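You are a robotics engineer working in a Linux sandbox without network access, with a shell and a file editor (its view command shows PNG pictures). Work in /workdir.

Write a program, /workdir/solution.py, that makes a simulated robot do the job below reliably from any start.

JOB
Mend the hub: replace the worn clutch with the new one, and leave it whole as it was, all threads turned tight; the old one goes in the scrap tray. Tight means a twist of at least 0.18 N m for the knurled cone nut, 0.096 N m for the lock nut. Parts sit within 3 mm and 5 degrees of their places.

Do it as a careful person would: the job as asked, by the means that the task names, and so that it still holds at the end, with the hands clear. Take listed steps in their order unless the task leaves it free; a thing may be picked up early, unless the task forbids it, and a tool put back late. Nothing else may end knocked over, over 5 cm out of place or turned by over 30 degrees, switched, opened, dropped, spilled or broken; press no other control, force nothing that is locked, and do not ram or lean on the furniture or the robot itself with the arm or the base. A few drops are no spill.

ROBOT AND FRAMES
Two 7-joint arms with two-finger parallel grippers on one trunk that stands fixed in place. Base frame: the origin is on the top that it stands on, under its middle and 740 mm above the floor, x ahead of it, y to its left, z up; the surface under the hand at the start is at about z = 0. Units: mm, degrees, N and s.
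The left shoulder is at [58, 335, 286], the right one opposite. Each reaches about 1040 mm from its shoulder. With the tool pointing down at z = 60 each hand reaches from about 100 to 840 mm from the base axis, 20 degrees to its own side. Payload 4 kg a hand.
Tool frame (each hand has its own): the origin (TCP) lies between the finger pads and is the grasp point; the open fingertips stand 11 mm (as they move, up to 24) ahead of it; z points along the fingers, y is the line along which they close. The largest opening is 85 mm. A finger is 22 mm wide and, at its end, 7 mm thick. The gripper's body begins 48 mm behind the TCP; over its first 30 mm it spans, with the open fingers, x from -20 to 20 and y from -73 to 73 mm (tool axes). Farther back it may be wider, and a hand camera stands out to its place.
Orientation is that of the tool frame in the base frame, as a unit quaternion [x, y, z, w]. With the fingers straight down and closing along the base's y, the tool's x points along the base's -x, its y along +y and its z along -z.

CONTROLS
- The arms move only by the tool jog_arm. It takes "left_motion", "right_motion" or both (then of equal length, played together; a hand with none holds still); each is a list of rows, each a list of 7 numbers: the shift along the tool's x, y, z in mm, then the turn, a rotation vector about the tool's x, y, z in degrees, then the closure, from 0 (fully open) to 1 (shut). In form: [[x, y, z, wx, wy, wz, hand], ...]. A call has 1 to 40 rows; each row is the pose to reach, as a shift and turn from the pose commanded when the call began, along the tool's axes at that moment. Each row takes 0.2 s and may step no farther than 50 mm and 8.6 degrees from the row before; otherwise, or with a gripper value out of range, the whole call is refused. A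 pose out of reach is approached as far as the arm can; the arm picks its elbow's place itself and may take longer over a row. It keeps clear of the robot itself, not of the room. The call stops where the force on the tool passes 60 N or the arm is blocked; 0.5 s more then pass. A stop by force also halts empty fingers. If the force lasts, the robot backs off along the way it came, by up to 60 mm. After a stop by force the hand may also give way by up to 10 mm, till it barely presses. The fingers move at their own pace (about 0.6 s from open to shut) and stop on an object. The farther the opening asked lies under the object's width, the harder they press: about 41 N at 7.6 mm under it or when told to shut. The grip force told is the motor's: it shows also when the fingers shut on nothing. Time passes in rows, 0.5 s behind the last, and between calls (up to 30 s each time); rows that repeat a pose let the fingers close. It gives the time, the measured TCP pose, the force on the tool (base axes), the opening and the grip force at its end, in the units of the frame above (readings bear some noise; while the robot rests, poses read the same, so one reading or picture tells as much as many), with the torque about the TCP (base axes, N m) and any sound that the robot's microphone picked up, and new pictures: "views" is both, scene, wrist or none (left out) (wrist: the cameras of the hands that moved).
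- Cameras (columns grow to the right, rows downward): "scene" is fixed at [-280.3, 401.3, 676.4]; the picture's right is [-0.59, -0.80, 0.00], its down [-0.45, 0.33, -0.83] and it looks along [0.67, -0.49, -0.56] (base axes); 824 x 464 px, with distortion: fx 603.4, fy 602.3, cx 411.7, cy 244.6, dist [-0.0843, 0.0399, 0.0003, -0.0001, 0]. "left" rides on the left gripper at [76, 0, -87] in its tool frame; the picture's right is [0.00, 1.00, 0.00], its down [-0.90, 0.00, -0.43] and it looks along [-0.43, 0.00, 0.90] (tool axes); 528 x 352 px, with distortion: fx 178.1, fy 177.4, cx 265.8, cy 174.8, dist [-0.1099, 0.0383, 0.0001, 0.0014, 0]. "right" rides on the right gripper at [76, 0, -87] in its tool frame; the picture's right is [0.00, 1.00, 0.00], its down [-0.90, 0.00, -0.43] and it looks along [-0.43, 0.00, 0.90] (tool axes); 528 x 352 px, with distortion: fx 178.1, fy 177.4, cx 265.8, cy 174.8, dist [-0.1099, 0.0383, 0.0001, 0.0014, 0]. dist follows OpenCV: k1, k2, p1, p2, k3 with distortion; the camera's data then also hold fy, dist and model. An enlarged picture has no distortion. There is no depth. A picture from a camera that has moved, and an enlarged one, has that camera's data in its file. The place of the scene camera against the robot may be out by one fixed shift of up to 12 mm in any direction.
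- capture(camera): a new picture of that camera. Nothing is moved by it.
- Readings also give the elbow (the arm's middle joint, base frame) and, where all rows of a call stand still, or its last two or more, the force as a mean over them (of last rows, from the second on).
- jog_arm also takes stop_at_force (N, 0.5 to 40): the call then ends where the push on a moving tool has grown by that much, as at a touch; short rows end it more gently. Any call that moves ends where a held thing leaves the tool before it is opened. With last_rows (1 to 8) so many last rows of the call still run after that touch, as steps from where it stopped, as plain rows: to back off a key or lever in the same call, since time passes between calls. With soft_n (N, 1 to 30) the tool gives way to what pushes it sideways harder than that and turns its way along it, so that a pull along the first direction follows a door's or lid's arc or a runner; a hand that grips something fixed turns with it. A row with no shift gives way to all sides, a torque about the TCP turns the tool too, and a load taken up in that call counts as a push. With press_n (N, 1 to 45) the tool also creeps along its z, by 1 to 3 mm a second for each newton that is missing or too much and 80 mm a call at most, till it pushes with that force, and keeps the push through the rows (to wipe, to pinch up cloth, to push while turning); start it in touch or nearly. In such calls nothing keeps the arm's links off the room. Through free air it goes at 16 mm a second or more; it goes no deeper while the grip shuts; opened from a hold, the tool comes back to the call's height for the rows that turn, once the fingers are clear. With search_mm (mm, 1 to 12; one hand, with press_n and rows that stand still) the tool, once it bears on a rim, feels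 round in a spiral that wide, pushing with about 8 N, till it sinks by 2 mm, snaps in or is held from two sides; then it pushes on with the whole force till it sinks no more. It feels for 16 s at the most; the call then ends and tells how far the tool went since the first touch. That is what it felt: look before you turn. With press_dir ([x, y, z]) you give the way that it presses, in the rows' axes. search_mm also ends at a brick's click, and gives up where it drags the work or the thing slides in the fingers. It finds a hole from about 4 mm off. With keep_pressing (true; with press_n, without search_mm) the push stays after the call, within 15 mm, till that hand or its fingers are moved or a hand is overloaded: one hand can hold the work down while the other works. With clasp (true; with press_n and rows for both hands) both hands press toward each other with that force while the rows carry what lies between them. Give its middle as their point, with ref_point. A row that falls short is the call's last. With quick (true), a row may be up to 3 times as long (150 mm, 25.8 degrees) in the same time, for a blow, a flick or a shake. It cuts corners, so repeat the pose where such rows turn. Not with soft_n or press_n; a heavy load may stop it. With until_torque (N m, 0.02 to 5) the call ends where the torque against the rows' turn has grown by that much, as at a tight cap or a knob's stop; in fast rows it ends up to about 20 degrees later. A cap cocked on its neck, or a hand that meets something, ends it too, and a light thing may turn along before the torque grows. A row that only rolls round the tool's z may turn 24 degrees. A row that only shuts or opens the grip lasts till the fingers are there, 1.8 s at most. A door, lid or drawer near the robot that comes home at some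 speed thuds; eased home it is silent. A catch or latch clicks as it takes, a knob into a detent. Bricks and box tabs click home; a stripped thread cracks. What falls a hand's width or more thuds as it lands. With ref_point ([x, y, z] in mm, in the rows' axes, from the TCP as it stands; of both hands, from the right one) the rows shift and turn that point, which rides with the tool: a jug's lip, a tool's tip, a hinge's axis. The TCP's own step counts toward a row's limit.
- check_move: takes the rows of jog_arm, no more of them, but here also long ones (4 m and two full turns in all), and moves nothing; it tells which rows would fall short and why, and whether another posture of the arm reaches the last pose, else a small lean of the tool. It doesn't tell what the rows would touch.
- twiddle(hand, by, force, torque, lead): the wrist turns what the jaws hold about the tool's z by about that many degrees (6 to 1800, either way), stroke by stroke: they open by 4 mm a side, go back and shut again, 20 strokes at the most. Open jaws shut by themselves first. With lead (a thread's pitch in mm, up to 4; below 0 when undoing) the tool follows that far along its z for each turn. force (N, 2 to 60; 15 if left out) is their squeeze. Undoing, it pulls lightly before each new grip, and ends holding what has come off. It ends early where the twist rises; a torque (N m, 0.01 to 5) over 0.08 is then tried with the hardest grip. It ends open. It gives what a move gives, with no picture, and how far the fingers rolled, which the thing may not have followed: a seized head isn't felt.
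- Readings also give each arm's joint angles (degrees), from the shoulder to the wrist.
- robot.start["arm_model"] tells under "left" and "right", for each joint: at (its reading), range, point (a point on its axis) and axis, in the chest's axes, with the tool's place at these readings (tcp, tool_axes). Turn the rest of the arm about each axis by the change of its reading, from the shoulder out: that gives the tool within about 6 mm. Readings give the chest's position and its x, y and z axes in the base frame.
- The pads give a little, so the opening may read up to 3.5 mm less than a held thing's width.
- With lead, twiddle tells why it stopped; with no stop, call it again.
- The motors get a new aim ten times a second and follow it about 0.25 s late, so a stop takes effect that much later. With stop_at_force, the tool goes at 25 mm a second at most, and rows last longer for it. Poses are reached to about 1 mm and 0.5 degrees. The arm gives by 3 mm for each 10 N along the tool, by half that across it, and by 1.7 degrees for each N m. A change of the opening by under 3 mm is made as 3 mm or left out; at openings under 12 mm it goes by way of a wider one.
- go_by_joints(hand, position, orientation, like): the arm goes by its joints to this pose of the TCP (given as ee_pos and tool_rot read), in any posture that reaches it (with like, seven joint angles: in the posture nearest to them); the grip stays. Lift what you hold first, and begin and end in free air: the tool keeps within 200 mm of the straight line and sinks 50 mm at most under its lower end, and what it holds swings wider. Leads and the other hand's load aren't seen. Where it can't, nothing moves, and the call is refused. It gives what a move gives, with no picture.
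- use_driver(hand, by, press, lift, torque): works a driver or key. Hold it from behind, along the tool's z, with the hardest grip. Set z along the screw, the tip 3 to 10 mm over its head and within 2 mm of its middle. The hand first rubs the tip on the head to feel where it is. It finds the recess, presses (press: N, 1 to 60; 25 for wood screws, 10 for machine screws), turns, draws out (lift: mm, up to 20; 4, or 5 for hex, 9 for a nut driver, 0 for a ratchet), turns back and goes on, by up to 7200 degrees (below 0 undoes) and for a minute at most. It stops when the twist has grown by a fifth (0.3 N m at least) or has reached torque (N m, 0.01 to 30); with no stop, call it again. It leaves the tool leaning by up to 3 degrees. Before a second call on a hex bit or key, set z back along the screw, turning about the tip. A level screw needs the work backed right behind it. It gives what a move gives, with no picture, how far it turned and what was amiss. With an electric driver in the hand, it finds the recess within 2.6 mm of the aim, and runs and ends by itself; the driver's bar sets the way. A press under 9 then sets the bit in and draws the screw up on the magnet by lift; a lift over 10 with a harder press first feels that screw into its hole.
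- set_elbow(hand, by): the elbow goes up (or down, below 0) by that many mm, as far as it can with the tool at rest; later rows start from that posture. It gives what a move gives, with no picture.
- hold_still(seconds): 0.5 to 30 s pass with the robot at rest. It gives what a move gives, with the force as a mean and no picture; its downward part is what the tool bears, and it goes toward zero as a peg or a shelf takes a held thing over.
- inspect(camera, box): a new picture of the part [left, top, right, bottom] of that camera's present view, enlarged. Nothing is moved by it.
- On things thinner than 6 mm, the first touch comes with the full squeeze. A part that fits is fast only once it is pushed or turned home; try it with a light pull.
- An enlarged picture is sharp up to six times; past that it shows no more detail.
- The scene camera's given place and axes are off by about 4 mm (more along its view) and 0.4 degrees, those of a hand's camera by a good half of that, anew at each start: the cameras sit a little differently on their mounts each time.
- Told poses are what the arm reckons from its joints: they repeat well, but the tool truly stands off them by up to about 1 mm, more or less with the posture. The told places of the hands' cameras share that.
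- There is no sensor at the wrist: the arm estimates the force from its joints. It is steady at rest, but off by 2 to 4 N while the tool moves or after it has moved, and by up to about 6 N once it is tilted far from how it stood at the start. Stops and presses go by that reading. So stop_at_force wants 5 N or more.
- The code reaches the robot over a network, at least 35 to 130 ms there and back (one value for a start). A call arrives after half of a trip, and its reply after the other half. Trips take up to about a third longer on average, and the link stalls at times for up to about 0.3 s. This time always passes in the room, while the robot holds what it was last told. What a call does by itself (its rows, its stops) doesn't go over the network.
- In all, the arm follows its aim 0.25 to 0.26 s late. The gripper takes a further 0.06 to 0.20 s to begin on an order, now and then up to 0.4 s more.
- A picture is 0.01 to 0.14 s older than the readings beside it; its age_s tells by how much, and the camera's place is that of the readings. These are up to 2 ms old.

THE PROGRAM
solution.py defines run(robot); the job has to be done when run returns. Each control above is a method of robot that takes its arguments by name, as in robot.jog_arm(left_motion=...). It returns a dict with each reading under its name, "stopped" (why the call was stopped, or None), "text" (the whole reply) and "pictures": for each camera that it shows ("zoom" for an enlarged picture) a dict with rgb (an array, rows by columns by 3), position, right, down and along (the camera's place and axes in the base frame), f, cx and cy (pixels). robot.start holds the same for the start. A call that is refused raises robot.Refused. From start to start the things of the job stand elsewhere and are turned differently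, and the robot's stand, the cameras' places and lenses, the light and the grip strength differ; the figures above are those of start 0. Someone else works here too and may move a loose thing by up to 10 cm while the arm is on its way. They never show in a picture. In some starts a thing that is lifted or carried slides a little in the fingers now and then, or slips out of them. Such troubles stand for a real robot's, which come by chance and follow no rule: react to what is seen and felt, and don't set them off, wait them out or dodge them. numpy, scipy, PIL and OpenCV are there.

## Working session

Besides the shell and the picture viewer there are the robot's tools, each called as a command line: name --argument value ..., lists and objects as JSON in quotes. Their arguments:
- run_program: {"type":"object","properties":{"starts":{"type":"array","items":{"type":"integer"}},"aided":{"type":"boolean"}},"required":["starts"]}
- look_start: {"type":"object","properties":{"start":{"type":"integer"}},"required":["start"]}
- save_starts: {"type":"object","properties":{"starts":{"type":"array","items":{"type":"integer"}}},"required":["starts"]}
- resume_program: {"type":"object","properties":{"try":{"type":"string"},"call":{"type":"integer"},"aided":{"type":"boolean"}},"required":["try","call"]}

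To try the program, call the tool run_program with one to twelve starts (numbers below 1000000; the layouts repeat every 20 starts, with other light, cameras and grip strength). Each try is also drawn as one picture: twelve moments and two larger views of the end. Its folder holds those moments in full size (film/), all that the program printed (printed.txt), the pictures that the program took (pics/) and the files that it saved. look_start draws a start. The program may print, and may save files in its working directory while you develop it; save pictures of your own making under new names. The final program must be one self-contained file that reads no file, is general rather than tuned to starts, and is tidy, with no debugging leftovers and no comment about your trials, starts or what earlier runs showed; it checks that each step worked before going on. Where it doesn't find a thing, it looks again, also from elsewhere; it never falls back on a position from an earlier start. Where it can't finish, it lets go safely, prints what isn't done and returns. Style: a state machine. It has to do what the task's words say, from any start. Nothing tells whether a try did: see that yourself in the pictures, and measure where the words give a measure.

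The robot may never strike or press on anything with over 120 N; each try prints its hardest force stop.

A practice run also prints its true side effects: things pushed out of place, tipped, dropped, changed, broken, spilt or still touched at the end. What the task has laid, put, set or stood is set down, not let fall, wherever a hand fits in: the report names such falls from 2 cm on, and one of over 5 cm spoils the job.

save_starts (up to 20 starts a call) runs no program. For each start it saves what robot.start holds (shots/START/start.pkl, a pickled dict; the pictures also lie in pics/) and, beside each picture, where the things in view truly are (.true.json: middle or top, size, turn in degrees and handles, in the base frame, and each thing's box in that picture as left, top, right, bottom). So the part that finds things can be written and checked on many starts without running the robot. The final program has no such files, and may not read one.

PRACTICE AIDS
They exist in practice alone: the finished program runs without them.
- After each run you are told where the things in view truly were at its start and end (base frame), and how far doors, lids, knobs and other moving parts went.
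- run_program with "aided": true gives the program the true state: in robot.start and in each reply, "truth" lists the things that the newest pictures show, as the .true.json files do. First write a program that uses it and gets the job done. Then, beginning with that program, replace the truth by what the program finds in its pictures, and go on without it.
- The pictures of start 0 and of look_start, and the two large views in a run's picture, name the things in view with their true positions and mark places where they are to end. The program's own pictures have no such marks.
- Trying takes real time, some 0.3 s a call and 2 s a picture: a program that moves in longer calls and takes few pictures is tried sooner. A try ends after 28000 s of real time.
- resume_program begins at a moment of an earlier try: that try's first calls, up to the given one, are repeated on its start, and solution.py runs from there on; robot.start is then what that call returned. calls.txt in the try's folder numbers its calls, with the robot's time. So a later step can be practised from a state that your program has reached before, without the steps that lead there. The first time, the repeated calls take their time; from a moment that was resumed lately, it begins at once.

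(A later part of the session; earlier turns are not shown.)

run_program --starts '[20,21,24,25,27,33,37,38]' --aided true

```text
start 20: the program ran to its end; ended at 648 s after 355 calls; force stops 0; side effects: none; picture: runs/014_start20/film.png
truly, at the start (base frame, mm): clutch middle [261.0, -106.0, 12.0], turned -33.0 degrees; hub shell middle [210.0, 100.0, 74.0], turned -90.0 degrees; sprocket driver middle [210.0, 100.0, 112.0], turned -90.0 degrees; knurled cone nut middle [210.0, 100.0, 134.0], turned -90.0 degrees; lock nut middle [210.0, 100.0, 145.0], turned -90.0 degrees; scrap tray top [451.0, -271.0, 4.0], turned -110.0 degrees; hub leaflet middle [453.0, 120.0, 133.0], turned -77.0 degrees
truly, at the end (base frame, mm): clutch middle [210.0, 101.0, 79.0], turned 6.0 degrees; hub shell middle [211.0, 100.0, 74.0], turned -90.0 degrees; sprocket driver middle [210.0, 100.0, 112.0], turned 170.0 degrees; knurled cone nut middle [210.0, 100.0, 134.0], turned 61.0 degrees; lock nut middle [210.0, 100.0, 145.0], turned 90.0 degrees; worn clutch middle [452.0, -269.0, 16.0], turned -140.0 degrees; scrap tray top [451.0, -271.0, 4.0], turned -110.0 degrees; hub leaflet middle [453.0, 120.0, 133.0], turned -77.0 degrees
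The hub is mended and the worn clutch is in the scrap tray.

start 21: the program ran to its end; ended at 1128 s after 1033 calls; force stops 0; side effects: none; picture: runs/014_start21/film.png
truly, at the start (base frame, mm): clutch middle [307.0, 105.0, 12.0], turned 135.0 degrees; hub shell middle [210.0, 50.0, 74.0], turned -90.0 degrees; sprocket driver middle [210.0, 50.0, 112.0], turned -90.0 degrees; knurled cone nut middle [210.0, 50.0, 134.0], turned -90.0 degrees; lock nut middle [210.0, 50.0, 145.0], turned -90.0 degrees; scrap tray top [306.0, -294.0, 4.0], turned -73.0 degrees; hub leaflet middle [495.0, 135.0, 133.0], turned -82.0 degrees; scrap tray middle [306.0, -294.0, 14.0], turned -73.0 degrees
truly, at the end (base frame, mm): clutch middle [307.0, 105.0, 12.0], turned 135.0 degrees; hub shell middle [210.0, 50.0, 74.0], turned -90.0 degrees; sprocket driver middle [152.0, 146.0, 16.0], turned 11.0 degrees; knurled cone nut middle [309.0, -79.0, 6.0], turned -11.0 degrees; lock nut middle [100.0, 161.0, 5.0], turned 40.0 degrees; scrap tray top [306.0, -294.0, 4.0], turned -73.0 degrees; hub leaflet middle [495.0, 135.0, 133.0], turned -82.0 degrees; scrap tray middle [306.0, -294.0, 14.0], turned -73.0 degrees; game leaflet middle [776.0, -50.0, 133.0], turned 90.0 degrees
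set_down: the part has left the fingers
search_for: the sprocket isn't in sight
search_for: the sprocket isn't in sight
search_for: the sprocket isn't in sight
search_for: the sprocket isn't in sight
search_for: the sprocket isn't in sight
search_for: the sprocket isn't in sight
search_for: the sprocket isn't in sight
search_for: the sprocket isn't in sight

start 24: the program ran to its end; ended at 829 s after 493 calls; force stops 0; side effects: none; picture: runs/014_start24/film.png
truly, at the start (base frame, mm): clutch middle [3.0, 120.0, 12.0], turned 82.0 degrees; hub shell middle [110.0, 100.0, 74.0], turned -90.0 degrees; sprocket driver middle [110.0, 100.0, 112.0], turned -90.0 degrees; knurled cone nut middle [110.0, 100.0, 134.0], turned -90.0 degrees; lock nut middle [110.0, 100.0, 145.0], turned -90.0 degrees; scrap tray top [243.0, -248.0, 4.0], turned -93.0 degrees; hub leaflet middle [407.0, 98.0, 133.0], turned -90.0 degrees
truly, at the end (base frame, mm): hub shell middle [110.0, 101.0, 74.0], turned -110.0 degrees; sprocket driver middle [110.0, 101.0, 112.0], turned -50.0 degrees; knurled cone nut middle [110.0, 100.0, 134.0], turned -13.0 degrees; lock nut middle [110.0, 100.0, 145.0], turned 29.0 degrees; worn clutch middle [243.0, -248.0, 16.0], turned 29.0 degrees; scrap tray top [243.0, -248.0, 4.0], turned -93.0 degrees; hub leaflet middle [407.0, 98.0, 133.0], turned -90.0 degrees
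search_for: the new clutch isn't in sight
put_on: the new clutch stops 87 mm over its seat
put_on: the right arm stopped short: no room
The hub is mended and the worn clutch is in the scrap tray.

start 25: the program ran to its end; ended at 722 s after 446 calls; force stops 0; side effects: none; picture: runs/014_start25/film.png
truly, at the start (base frame, mm): clutch middle [99.0, -25.0, 12.0], turned -141.0 degrees; hub shell middle [210.0, 50.0, 74.0], turned -90.0 degrees; sprocket driver middle [210.0, 50.0, 112.0], turned -90.0 degrees; knurled cone nut middle [210.0, 50.0, 134.0], turned -90.0 degrees; lock nut middle [210.0, 50.0, 145.0], turned -90.0 degrees; scrap tray top [214.0, -164.0, 4.0], turned 119.0 degrees; hub leaflet middle [467.0, 143.0, 133.0], turned -84.0 degrees
truly, at the end (base frame, mm): clutch middle [209.0, 49.0, 79.0], turned 177.0 degrees; hub shell middle [209.0, 50.0, 74.0], turned -94.0 degrees; sprocket driver middle [210.0, 49.0, 112.0], turned -87.0 degrees; knurled cone nut middle [210.0, 50.0, 134.0], turned 3.0 degrees; lock nut middle [210.0, 50.0, 145.0], turned 30.0 degrees; worn clutch middle [210.0, -163.0, 16.0], turned -49.0 degrees; scrap tray top [214.0, -164.0, 4.0], turned 119.0 degrees; hub leaflet middle [467.0, 143.0, 133.0], turned -84.0 degrees; scrap tray middle [214.0, -164.0, 14.0], turned 119.0 degrees
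put_on: the lock nut stops 8 mm over its seat
put_on: the lock nut stops 7 mm over its seat
put_on: the lock nut stops 7 mm over its seat
put_on: the lock nut stops 7 mm over its seat
put_on: the lock nut stops 6 mm over its seat
The hub is mended and the worn clutch is in the scrap tray.

start 27: the program ran to its end; ended at 660 s after 366 calls; force stops 0; side effects: none; picture: runs/014_start27/film.png
truly, at the start (base frame, mm): clutch middle [426.0, 210.0, 12.0], turned -174.0 degrees; hub shell middle [450.0, 90.0, 74.0], turned 180.0 degrees; sprocket driver middle [450.0, 90.0, 112.0], turned 180.0 degrees; knurled cone nut middle [450.0, 90.0, 134.0], turned 180.0 degrees; lock nut middle [450.0, 90.0, 145.0], turned 180.0 degrees; scrap tray top [100.0, -127.0, 4.0], turned 172.0 degrees; hub leaflet middle [533.0, -178.0, 133.0], turned 173.0 degrees
truly, at the end (base frame, mm): clutch middle [451.0, 90.0, 79.0], turned -173.0 degrees; hub shell middle [451.0, 90.0, 74.0], turned -179.0 degrees; sprocket driver middle [451.0, 89.0, 112.0], turned 180.0 degrees; knurled cone nut middle [450.0, 90.0, 134.0], turned -84.0 degrees; lock nut middle [450.0, 90.0, 145.0], turned -61.0 degrees; worn clutch middle [101.0, -128.0, 16.0], turned -28.0 degrees; scrap tray top [100.0, -127.0, 4.0], turned 172.0 degrees; hub leaflet middle [533.0, -178.0, 133.0], turned 173.0 degrees
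The hub is mended and the worn clutch is in the scrap tray.

start 33: the program ran to its end; ended at 562 s after 376 calls; force stops 0; side effects: hub cone nut is still touched; picture: runs/014_start33/film.png
truly, at the start (base frame, mm): clutch middle [160.0, 36.0, 12.0], turned -157.0 degrees; hub shell middle [450.0, 90.0, 74.0], turned 180.0 degrees; sprocket driver middle [450.0, 90.0, 112.0], turned 180.0 degrees; knurled cone nut middle [450.0, 90.0, 134.0], turned 180.0 degrees; lock nut middle [450.0, 90.0, 145.0], turned 180.0 degrees; scrap tray top [295.0, 216.0, 4.0], turned -15.0 degrees; hub leaflet middle [543.0, -152.0, 133.0], turned -171.0 degrees; scrap tray middle [295.0, 216.0, 14.0], turned -15.0 degrees
truly, at the end (base frame, mm): clutch middle [449.0, 89.0, 79.0], turned -177.0 degrees; hub shell middle [449.0, 90.0, 74.0], turned 179.0 degrees; sprocket driver middle [449.0, 89.0, 112.0], turned 180.0 degrees; knurled cone nut middle [450.0, 90.0, 138.0], turned -170.0 degrees; lock nut middle [311.0, 1.0, 5.0], turned -31.0 degrees; worn clutch middle [294.0, 215.0, 16.0], turned -157.0 degrees; scrap tray top [295.0, 216.0, 4.0], turned -15.0 degrees; scrap tray middle [295.0, 216.0, 14.0], turned -15.0 degrees; hub leaflet middle [543.0, -152.0, 133.0], turned -171.0 degrees
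screw_on: the cone nut doesn't turn: None
recover: the right arm stopped short: no room
screw_on: the cone nut doesn't turn: None
recover: the right arm stopped short: no room
screw_on: the cone nut doesn't turn: None
recover: the right arm stopped short: no room
screw_on: the cone nut doesn't turn: None
recover: the right arm stopped short: no room
screw_on: the cone nut doesn't turn: None

start 37: the program ran to its end; ended at 416 s after 425 calls; force stops 0; side effects: none; picture: runs/014_start37/film.png
truly, at the start (base frame, mm): clutch middle [90.0, -49.0, 12.0], turned 13.0 degrees; hub shell middle [160.0, 100.0, 74.0], turned -90.0 degrees; sprocket driver middle [160.0, 100.0, 112.0], turned -90.0 degrees; knurled cone nut middle [160.0, 100.0, 134.0], turned -90.0 degrees; lock nut middle [160.0, 100.0, 145.0], turned -90.0 degrees; scrap tray top [290.0, -284.0, 4.0], turned -83.0 degrees; hub leaflet middle [439.0, 225.0, 133.0], turned -89.0 degrees
truly, at the end (base frame, mm): brake sleeve middle [160.0, 100.0, 56.0], turned -90.0 degrees; clutch middle [90.0, -49.0, 12.0], turned 13.0 degrees; hub shell middle [242.0, 252.0, 37.0], turned -91.0 degrees; sprocket driver middle [400.0, -119.0, 16.0], turned -140.0 degrees; knurled cone nut middle [281.0, -129.0, 6.0], turned -31.0 degrees; lock nut middle [251.0, -38.0, 5.0], turned 40.0 degrees; worn clutch middle [290.0, -282.0, 16.0], turned 130.0 degrees; scrap tray top [290.0, -284.0, 4.0], turned -83.0 degrees; scrap tray middle [290.0, -284.0, 14.0], turned -83.0 degrees; pump valve middle [250.0, -575.0, 36.0], turned -90.0 degrees; shampoo button middle [186.0, -560.0, 18.0], turned -90.0 degrees; pump valve middle [250.0, -630.0, 36.0], turned -90.0 degrees;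 pump holder middle [250.0, -630.0, 22.0], turned 0.0 degrees; dispenser leaflet middle [469.0, -620.0, 133.0], turned -90.0 degrees; body wash button middle [186.0, -640.0, 18.0], turned -90.0 degrees; locking bar middle [136.0, -640.0, 9.0], turned -90.0 degrees
pick_up: the hand can't get there
pick_up: the hand can't get there
pick_up: the hand can't get there
pick_up: the hand can't get there
pick_up: the hand can't get there
pick_up: the hand can't get there
pick_up: the hand can't get there
pick_up: the hand can't get there
pick_up: the hand can't get there

start 38: the program ran to its end; ended at 688 s after 408 calls; force stops 0; side effects: none; picture: runs/014_start38/film.png
truly, at the start (base frame, mm): clutch middle [119.0, 84.0, 12.0], turned -4.0 degrees; hub shell middle [210.0, 100.0, 74.0], turned -90.0 degrees; sprocket driver middle [210.0, 100.0, 112.0], turned -90.0 degrees; knurled cone nut middle [210.0, 100.0, 134.0], turned -90.0 degrees; lock nut middle [210.0, 100.0, 145.0], turned -90.0 degrees; scrap tray top [320.0, -299.0, 4.0], turned -76.0 degrees; hub leaflet middle [423.0, 297.0, 133.0], turned -89.0 degrees; scrap tray middle [320.0, -299.0, 14.0], turned -76.0 degrees
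truly, at the end (base frame, mm): clutch middle [211.0, 100.0, 79.0], turned 36.0 degrees; hub shell middle [211.0, 100.0, 74.0], turned -70.0 degrees; sprocket driver middle [210.0, 100.0, 112.0], turned -90.0 degrees; knurled cone nut middle [210.0, 100.0, 134.0], turned 4.0 degrees; lock nut middle [210.0, 100.0, 145.0], turned 30.0 degrees; worn clutch middle [323.0, -295.0, 16.0], turned 145.0 degrees; scrap tray top [321.0, -299.0, 4.0], turned -76.0 degrees; hub leaflet middle [423.0, 297.0, 133.0], turned -89.0 degrees
set_down: the part has left the fingers
The hub is mended and the worn clutch is in the scrap tray.
```

```bash
cd /workdir
cat > dev/tr.sh <<'E'
#!/bin/bash
# usage: tr.sh runs/014_start21 [lines before] [max troubles]
grep -m ${3:-2} -B ${2:-6} -A 1 "^TROUBLE" $1/log.txt | cut -c1-${4:-260}
E
chmod +x dev/tr.sh; for s in 21 38; do echo "== $s"; dev/tr.sh runs/014_start$s 6 1; done; echo == 33; dev/tr.sh runs/014_start33 5 2; echo == 37;  dev/tr.sh runs/014_start37 26 1 | cut -c1-150 | sed -n '1~3p'
```

```text
== 21
  #125 jog1 t=269 p=[210.8  52.7 142.5] yaw=80 ln=0.2 F=[0.3 0.  2.8] w=34.4 g=30 q1=55 q7=0 
   #126 SEE sprocket held m=0.55 [210.9  50.7 111. ] tilt=0.1 spin=-0 err=[ 0.9  0.7 -1. ] ttilt=0 tyaw=-90.0 hold[-1.8 -0.  30.7] seen-hold=[-0.2  0.5  0.8] pitch=[-0.1  0.  -0.1] true-hold=[-1.1 -0.3 -0.2]
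  #127 jog14 t=273 p=[210.6  52.2 212.7] yaw=80 ln=0.2 F=[-0.8  1.  -0.7] w=34.4 g=31 q1=53 q7=3 
STATE set_down #127 t=273 stack=2 held=sprocket
  #129 jog2 t=274 p=[210.7  52.3 262.6] yaw=80 ln=0.2 F=[-0.1  0.8  0.3] w=34.4 g=31 q1=52 q7=4 
  #130 jog6 t=276 p=[241.3 253.3 261.6] yaw=80 ln=0.1 F=[-0.1  0.8  0.6] w=26.0 g=0 q1=66 q7=1 heard: thud | stopped in row 6 : the held thing left the tool; the commanded pose is now the measured one
TROUBLE set_down the part has left the fingers
  TRUTH lock nut [100. 161.   5.] 0; cone nut [309. -79.   6.] 0; sprocket [152. 146.  16.] 180; shell [210.  50.  74.] 0; new clutch [307. 105.  12.] 0; worn clutch [210.  50.  79.] 0
== 38
  #95 jog24 t=161 p=[211.1 100.  171.8] yaw=-60 ln=0.3 F=[ 0.8 -1.   0.2] w=29.2 g=0 q1=112 q7=-92 
  #96 jog7 t=163 p=[210.8 100.4 172.8] yaw=60 ln=0.1 F=[-2.1 -1.3 -1.1] w=19.1 g=27 q1=57 q7=-21 
   #97 SEE lock nut held m=0.84 [211.5 100.4 152. ] tilt=0.2 spin=149 err=[ 1.5  0.4 -0. ] ttilt=0 tyaw=30.0 hold[-0.1 -0.  21.8] seen-hold=[ 0.4  0.6 -1. ] pitch=[-0.   0.2  0.7] true-hold=[-0.7 -0.5 -1. ]
  #98 jog5 t=165 p=[211.4 100.3 193.2] yaw=59 ln=0.1 F=[ 1.2 -0.4 -0.2] w=19.1 g=27 q1=57 q7=-21 
STATE set_down #98 t=165 stack=4 held=lock nut
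  #100 jog1 t=166 p=[211.3 100.2 217.7] yaw=59 ln=0.3 F=[ 1.8 -0.4 -1.1] w=16.9 g=2 q1=57 q7=-20 
TROUBLE set_down the part has left the fingers
  TRUTH lock nut [210. 100. 151.] 0; cone nut [210. 100. 134.] 0; sprocket [210. 100. 112.] 0; shell [210. 100.  74.] 0; new clutch [119.  84.  12.] 0
== 33
  #288 jog9 t=457 p=[449.1  89.5 210.5] yaw=167 ln=0.1 F=[ 0.2 -1.1  1.1] w=38.7 g=0 q1=69 q7=-39 
  #289 jog1 t=458 p=[448.5  89.8 200.2] yaw=167 ln=0.1 F=[-0.2 -1.5  0.7] w=38.7 g=0 q1=69 q7=-39 
   #291 SEE cone nut hub m=0.37 [449.7  90.2 139.9] tilt=0.0 spin=140 err=[-0.3  0.2 -0.1] ttilt=0 tyaw=-80.0 
  #292 jog3 t=460 p=[448.8  89.9 159.6] yaw=167 ln=0.2 F=[-0.6 -1.5 -0.3] w=38.7 g=0 q1=69 q7=-37 
  #293 jog24 t=465 p=[450.2  90.3 159.2] yaw=8 ln=0.6 F=[8.7 5.  0.5] w=24.9 g=32 q1=79 q7=-175 
TROUBLE screw_on the cone nut doesn't turn: None
  TRUTH lock nut [311.   1.   5.] 0; cone nut [450.  90. 140.] 0; sprocket [449.  89. 112.] 0; shell [449.  90.  74.] 0; new clutch [449.  89.  79.] 0; worn clutch [294. 215.  16.] 0
STATE recover #296 t=466 stack=4 held=None
  #298 jog1 t=469 p=[450.1  90.3 159.1] yaw=8 ln=0.5 F=[0.4 0.  0.1] w=38.7 g=0 q1=79 q7=-175 
  #299 jog3 t=470 p=[446.5  87.9 191.8] yaw=8 ln=0.2 F=[-0.3  0.3  0. ] w=38.7 g=0 q1=77 q7=-176 
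TROUBLE recover the right arm stopped short: no room
  TRUTH lock nut [311.   1.   5.] 0; cone nut [450.  90. 140.] 0; sprocket [449.  89. 112.] 0; shell [449.  90.  74.] 0; new clutch [449.  89.  79.] 0; worn clutch [294. 215.  16.] 0
== 37
   #189 SEE worn clutch held m=0.68 [ 288.1 -282.5  104.9] tilt=0.5 spin=-140 err=[-0.9  0.5 -1.1] ttilt=0 tyaw=130.0 hold[-4.9  0.  17. ] seen-hold=[
  #192 jog3 t=348 p=[ 286.6 -276.5  122.7] yaw=-71 ln=34.8 F=[ 0.6  0.2 -0.2] w=46.0 g=0 q1=73 q7=-144 
  #195 jog1 t=350 p=[ 286.8 -276.3  122.2] yaw=-70 ln=34.9 F=[ 0.9 -0.1 -0.1] w=52.0 g=0 q1=73 q7=-144 
  #198 check : row 2, 3, 4, 5, 6, 7 (row 2: joint 4 at its end (1 is at the shoulder); short by 14.0 mm and 11.0 degrees; another posture of the arm r
  #201 check : row 3, 4, 5, 6, 7 (row 3: joint 4 at its end (1 is at the shoulder); short by 43.0 mm and 39.0 degrees; another posture of the arm reac
  #204 check : row 3, 4, 5, 6, 7 (row 3: joint 4 at its end (1 is at the shoulder); short by 42.0 mm and 42.0 degrees; another posture of the arm reac
  #207 check : row 5 (row 5: the arm would meet the robot's body; short by 29.0 mm and 0.0 degrees; no clear posture reaches the last pose from here; 
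  #210 check : row 4, 5 (row 4: the arm would meet the robot's body; short by 253.0 mm and 0.0 degrees; no clear posture reaches the last pose from he
  #213 check : row 3, 4, 5 (row 3: the arm would meet the robot's body; short by 14.0 mm and 3.0 degrees; no clear posture reaches the last pose from 
  TRUTH lock nut [251. -38.   5.] 0; cone nut [ 281. -129.    6.] 0; sprocket [ 400. -119.   16.] 0; shell [242. 252.  37.] 0; new clutch [ 90. -49.  
```

```bash
cd /workdir; echo == 24; grep -B7 -A3 "^TROUBLE put_on" runs/014_start24/log.txt | cut -c1-250; echo == 25; grep "SEE lock nut" runs/014_start25/log.txt | tail -14 | cut -c1-220; grep CAL runs/014*/log.txt
```

```text
== 24
STATE put_on #303 t=504 stack=0 held=new clutch
  #305 jog5 t=505 p=[ 11.8 120.3 222.4] yaw=208 ln=35.0 F=[ 0.7  1.5 -1.2] w=32.8 g=29 q1=48 q7=98 
  #306 jog6 t=507 p=[118.8  92.7 221.7] yaw=166 ln=35.0 F=[-0.1  0.5  0.1] w=32.8 g=28 q1=19 q7=82 
  #307 jog1 t=508 p=[117.4  92.5 197.1] yaw=167 ln=35.0 F=[-0.9  1.5 -0.2] w=32.8 g=29 q1=20 q7=83 
   #309 SEE new clutch held m=0.54 [110.5  92.9 182.1] tilt=0.1 spin=-42 err=[ 0.5 -1.1  1.1] ttilt=0 tyaw=42.0 hold[-3.2  0.  17.6] seen-hold=[ 0.1 -1.3 -1.1] pitch=[ 0.  -0.2  0. ] true-hold=[ 0.1 -0.3  0.2]
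  #310 jog1 t=510 p=[117.7  92.6 187.4] yaw=167 ln=35.0 F=[0.  0.2 1.1] w=32.8 g=29 q1=20 q7=83 
  #311 jog20 t=511 p=[117.5  92.4 182.1] yaw=167 ln=35.0 F=[1.1 0.1 1.9] w=32.8 g=29 q1=20 q7=83 stopped in row 3 : TOUCH 
TROUBLE put_on the new clutch stops 87 mm over its seat
  TRUTH lock nut [200. -40.   5.] 0; cone nut [210. 261.   6.] 0; sprocket [220.  61.  16.] 0; shell [220. 171.  37.] 0; new clutch [110.  95. 166.] 1; worn clutch [ 243. -248.   16.] 0
STATE recover #314 t=513 stack=0 held=new clutch
  #316 jog4 t=516 p=[118.4  93.2 197.8] yaw=167 ln=35.0 F=[-0.8  1.2  0.8] w=32.8 g=29 q1=20 q7=83 
STATE put_on #316 t=516 stack=0 held=new clutch
  #318 jog1 t=517 p=[118.2  92.8 222.7] yaw=167 ln=35.0 F=[0.6 0.6 0.4] w=32.8 g=28 q1=19 q7=82 
  #319 jog1 t=518 p=[118.1  93.  197.2] yaw=167 ln=35.0 F=[0.1 0.8 0.8] w=32.8 g=29 q1=20 q7=83 
   #321 SEE new clutch held m=0.54 [110.9  93.6 182.7] tilt=0.2 spin=-42 err=[-0.1 -1.4  0.7] ttilt=1 tyaw=42.0 hold[-3.2  0.  17.6] seen-hold=[ 0.6 -1.  -1.1] pitch=[-0.  -0.3 -0. ] true-hold=[ 0.4  0.4 -0.4]
  #322 jog1 t=520 p=[117.8  92.1 187.4] yaw=167 ln=35.0 F=[-1.5  0.6 -0.6] w=32.8 g=29 q1=20 q7=83 
TROUBLE put_on the right arm stopped short: no room
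  TRUTH lock nut [200. -40.   5.] 0; cone nut [210. 261.   6.] 0; sprocket [220.  61.  16.] 0; shell [220. 171.  37.] 0; new clutch [111.  94. 172.] 1
STATE recover #325 t=521 stack=0 held=new clutch
  #327 jog2 t=524 p=[118.3  92.9 197.1] yaw=167 ln=35.0 F=[ 0.9 -0.6 -0.8] w=32.8 g=29 q1=20 q7=83 
== 25
   #95 SEE lock nut held m=0.87 [210.4  50.  151.6] tilt=0.3 spin=150 err=[ 0.4  0.  -0.4] ttilt=0 tyaw=30.0 hold[-0.7  0.  21.4] seen-hold=[ 0.6  0.2 -0.6] pitch=[0.  0.3 0.5] true-hold=[ 0.4 -0.1 -1. ]
   #102 SEE lock nut held m=0.85 [102.4 161.9  35.8] tilt=0.2 spin=160 err=[ 0.4 -0.1 -0.2] ttilt=1 tyaw=40.0 hold[-0.7  0.  21.4] seen-hold=[ 0.4  0.4 -0.3] pitch=[-0.  -0.4  0.4] true-hold=[ 0.3 -0.  -0.5]
   #107 SEE lock nut table m=0.92 [102.3 162.5   5. ] tilt=0.0 spin=160 err=[ 0.3 -0.5 -0. ] ttilt=0 tyaw=40.0 
   #341 SEE lock nut table m=0.91 [102.1 162.3   5.2] tilt=0.0 spin=160 err=[ 0.1 -0.7  0.2] ttilt=0 tyaw=40.0 
   #346 SEE lock nut held m=0.88 [100.9 162.8   4.8] tilt=0.1 spin=160 err=[-0.1 -0.2 -0.2] ttilt=0 tyaw=40.0 hold[ 2.8 -0.  22.5] seen-hold=[0.1 0.4 0.3] pitch=[ 0.  -0.1 -0.1] true-hold=[0.3 0.4 0. ]
   #353 SEE lock nut held m=0.82 [208.7  46.7 174.2] tilt=0.2 spin=151 err=[ 0.7 -0.3  0.2] ttilt=0 tyaw=31.0 hold[ 2.8 -0.  22.5] seen-hold=[-0.3  0.6 -0.4] pitch=[ 0.  -0.1 -0.2] true-hold=[-0.4 -0.2 -0.2]
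   #365 SEE lock nut held m=0.81 [208.8  46.9 175.2] tilt=2.1 spin=151 err=[-0.2 -0.1  0.2] ttilt=2 tyaw=31.0 hold[ 2.8 -0.  22.5] seen-hold=[-0.4  0.6 -0.6] pitch=[ 0.   1.9 -0.1] true-hold=[-0.2  0.7 -0.4]
   #377 SEE lock nut held m=0.80 [209.1  46.6 174.6] tilt=2.5 spin=151 err=[ 0.1 -0.4 -0.4] ttilt=3 tyaw=31.0 hold[ 2.8 -0.  22.5] seen-hold=[-0.2  0.5 -0.6] pitch=[-0.   2.2  0. ] true-hold=[ 0.1  0.2 -1. ]
   #389 SEE lock nut held m=0.81 [209.2  46.9 175. ] tilt=2.7 spin=151 err=[ 0.2 -0.1  0. ] ttilt=3 tyaw=31.0 hold[ 2.8 -0.  22.5] seen-hold=[-0.5  0.5 -0.7] pitch=[ 0.   2.5 -0.1] true-hold=[-0.5  0.3 -0.7]
   #401 SEE lock nut held m=0.77 [209.1  47.  175.7] tilt=4.8 spin=151 err=[ 0.1 -0.  -0.3] ttilt=6 tyaw=31.0 hold[ 2.8 -0.  22.5] seen-hold=[-0.6  0.5 -1. ] pitch=[ 0.   4.6 -0.3] true-hold=[-0.6  0.4 -1.3]
   #413 SEE lock nut held m=0.71 [209.3  46.4 175.8] tilt=7.1 spin=151 err=[ 0.3 -0.6 -0.2] ttilt=8 tyaw=30.0 hold[ 2.8 -0.  22.5] seen-hold=[-1.   0.6 -1.4] pitch=[ 0.1  6.9 -0.6] true-hold=[-0.6  0.  -1.6]
   #419 SEE lock nut hub m=0.93 [210.4  49.9 152.3] tilt=0.0 spin=151 err=[ 0.4 -0.1  1.3] ttilt=0 tyaw=31.0 
   #423 SEE lock nut hub m=0.93 [209.8  49.9 151.8] tilt=0.0 spin=151 err=[-0.2 -0.1  0.8] ttilt=0 tyaw=31.0 
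   #445 SEE lock nut hub m=0.90 [210.   50.1 146.5] tilt=0.0 spin=30 err=[0.  0.1 1.5] ttilt=0 tyaw=30.0 
runs/014_start20/log.txt:   CAL [209.5 100.8   0. ] [-1.8 -1.8  1.6] [ 1.9 -3.  -0.6] rms 0.46
runs/014_start21/log.txt:   CAL [210.4  51.1   0. ] [ 1.6 -0.4  0.8] [ 2.7  0.2 -0.2] rms 0.47
runs/014_start24/log.txt:   CAL [110.2  99.    0. ] [0.3 0.3 0.3] [-1.5 -0.4 -0.3] rms 0.41
runs/014_start25/log.txt:   CAL [210.   49.5   0. ] [-0.7 -0.8  2.5] [-2.  -0.2  0. ] rms 0.38
runs/014_start27/log.txt:   CAL [450.7  89.8   0. ] [2.  2.8 0.5] [-0.2  0.9  0.1] rms 0.43
runs/014_start33/log.txt:   CAL [448.8  89.5   0. ] [1.  0.2 0.8] [-2.2  1.1  0.3] rms 0.38
runs/014_start37/log.txt:   CAL [159.  100.1   0. ] [0.1 0.9 2.6] [ 1.1 -0.1 -0.1] rms 0.37
runs/014_start38/log.txt:   CAL [210.9 100.2   0. ] [-0.4 -1.6 -0.6] [-0.4 -0.4 -0.1] rms 0.33
```

```bash
cd /workdir; wc -l dev/src/*.py dev/hooks.py; cat dev/build.sh; cat dev/tr.sh; ls runs | tail -20
```

```text
  103 dev/src/00_head.py
   98 dev/src/10_view.py
  189 dev/src/20_fit.py
   55 dev/src/25_parts.py
   64 dev/src/30_table.py
  187 dev/src/40_arm.py
  185 dev/src/50_bench.py
  372 dev/src/60_job.py
   78 dev/hooks.py
 1331 total
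#!/bin/bash
cd /workdir; cat dev/src/*.py > solution.py
[ "$1" = dev ] && cat dev/hooks.py >> solution.py
python3 -c "import ast;ast.parse(open('solution.py').read())"; python3 -m pyflakes solution.py 2>/dev/null; wc -l solution.py
#!/bin/bash
# usage: tr.sh runs/014_start21 [lines before] [max troubles]
grep -m ${3:-2} -B ${2:-6} -A 1 "^TROUBLE" $1/log.txt | cut -c1-${4:-260}
010_start3
011_start12
011_start13
011_start15
011_start17
011_start19
011_start4
011_start5
011_start7
012_start20
012_start21
013_start20
014_start20
014_start21
014_start24
014_start25
014_start27
014_start33
014_start37
014_start38
```

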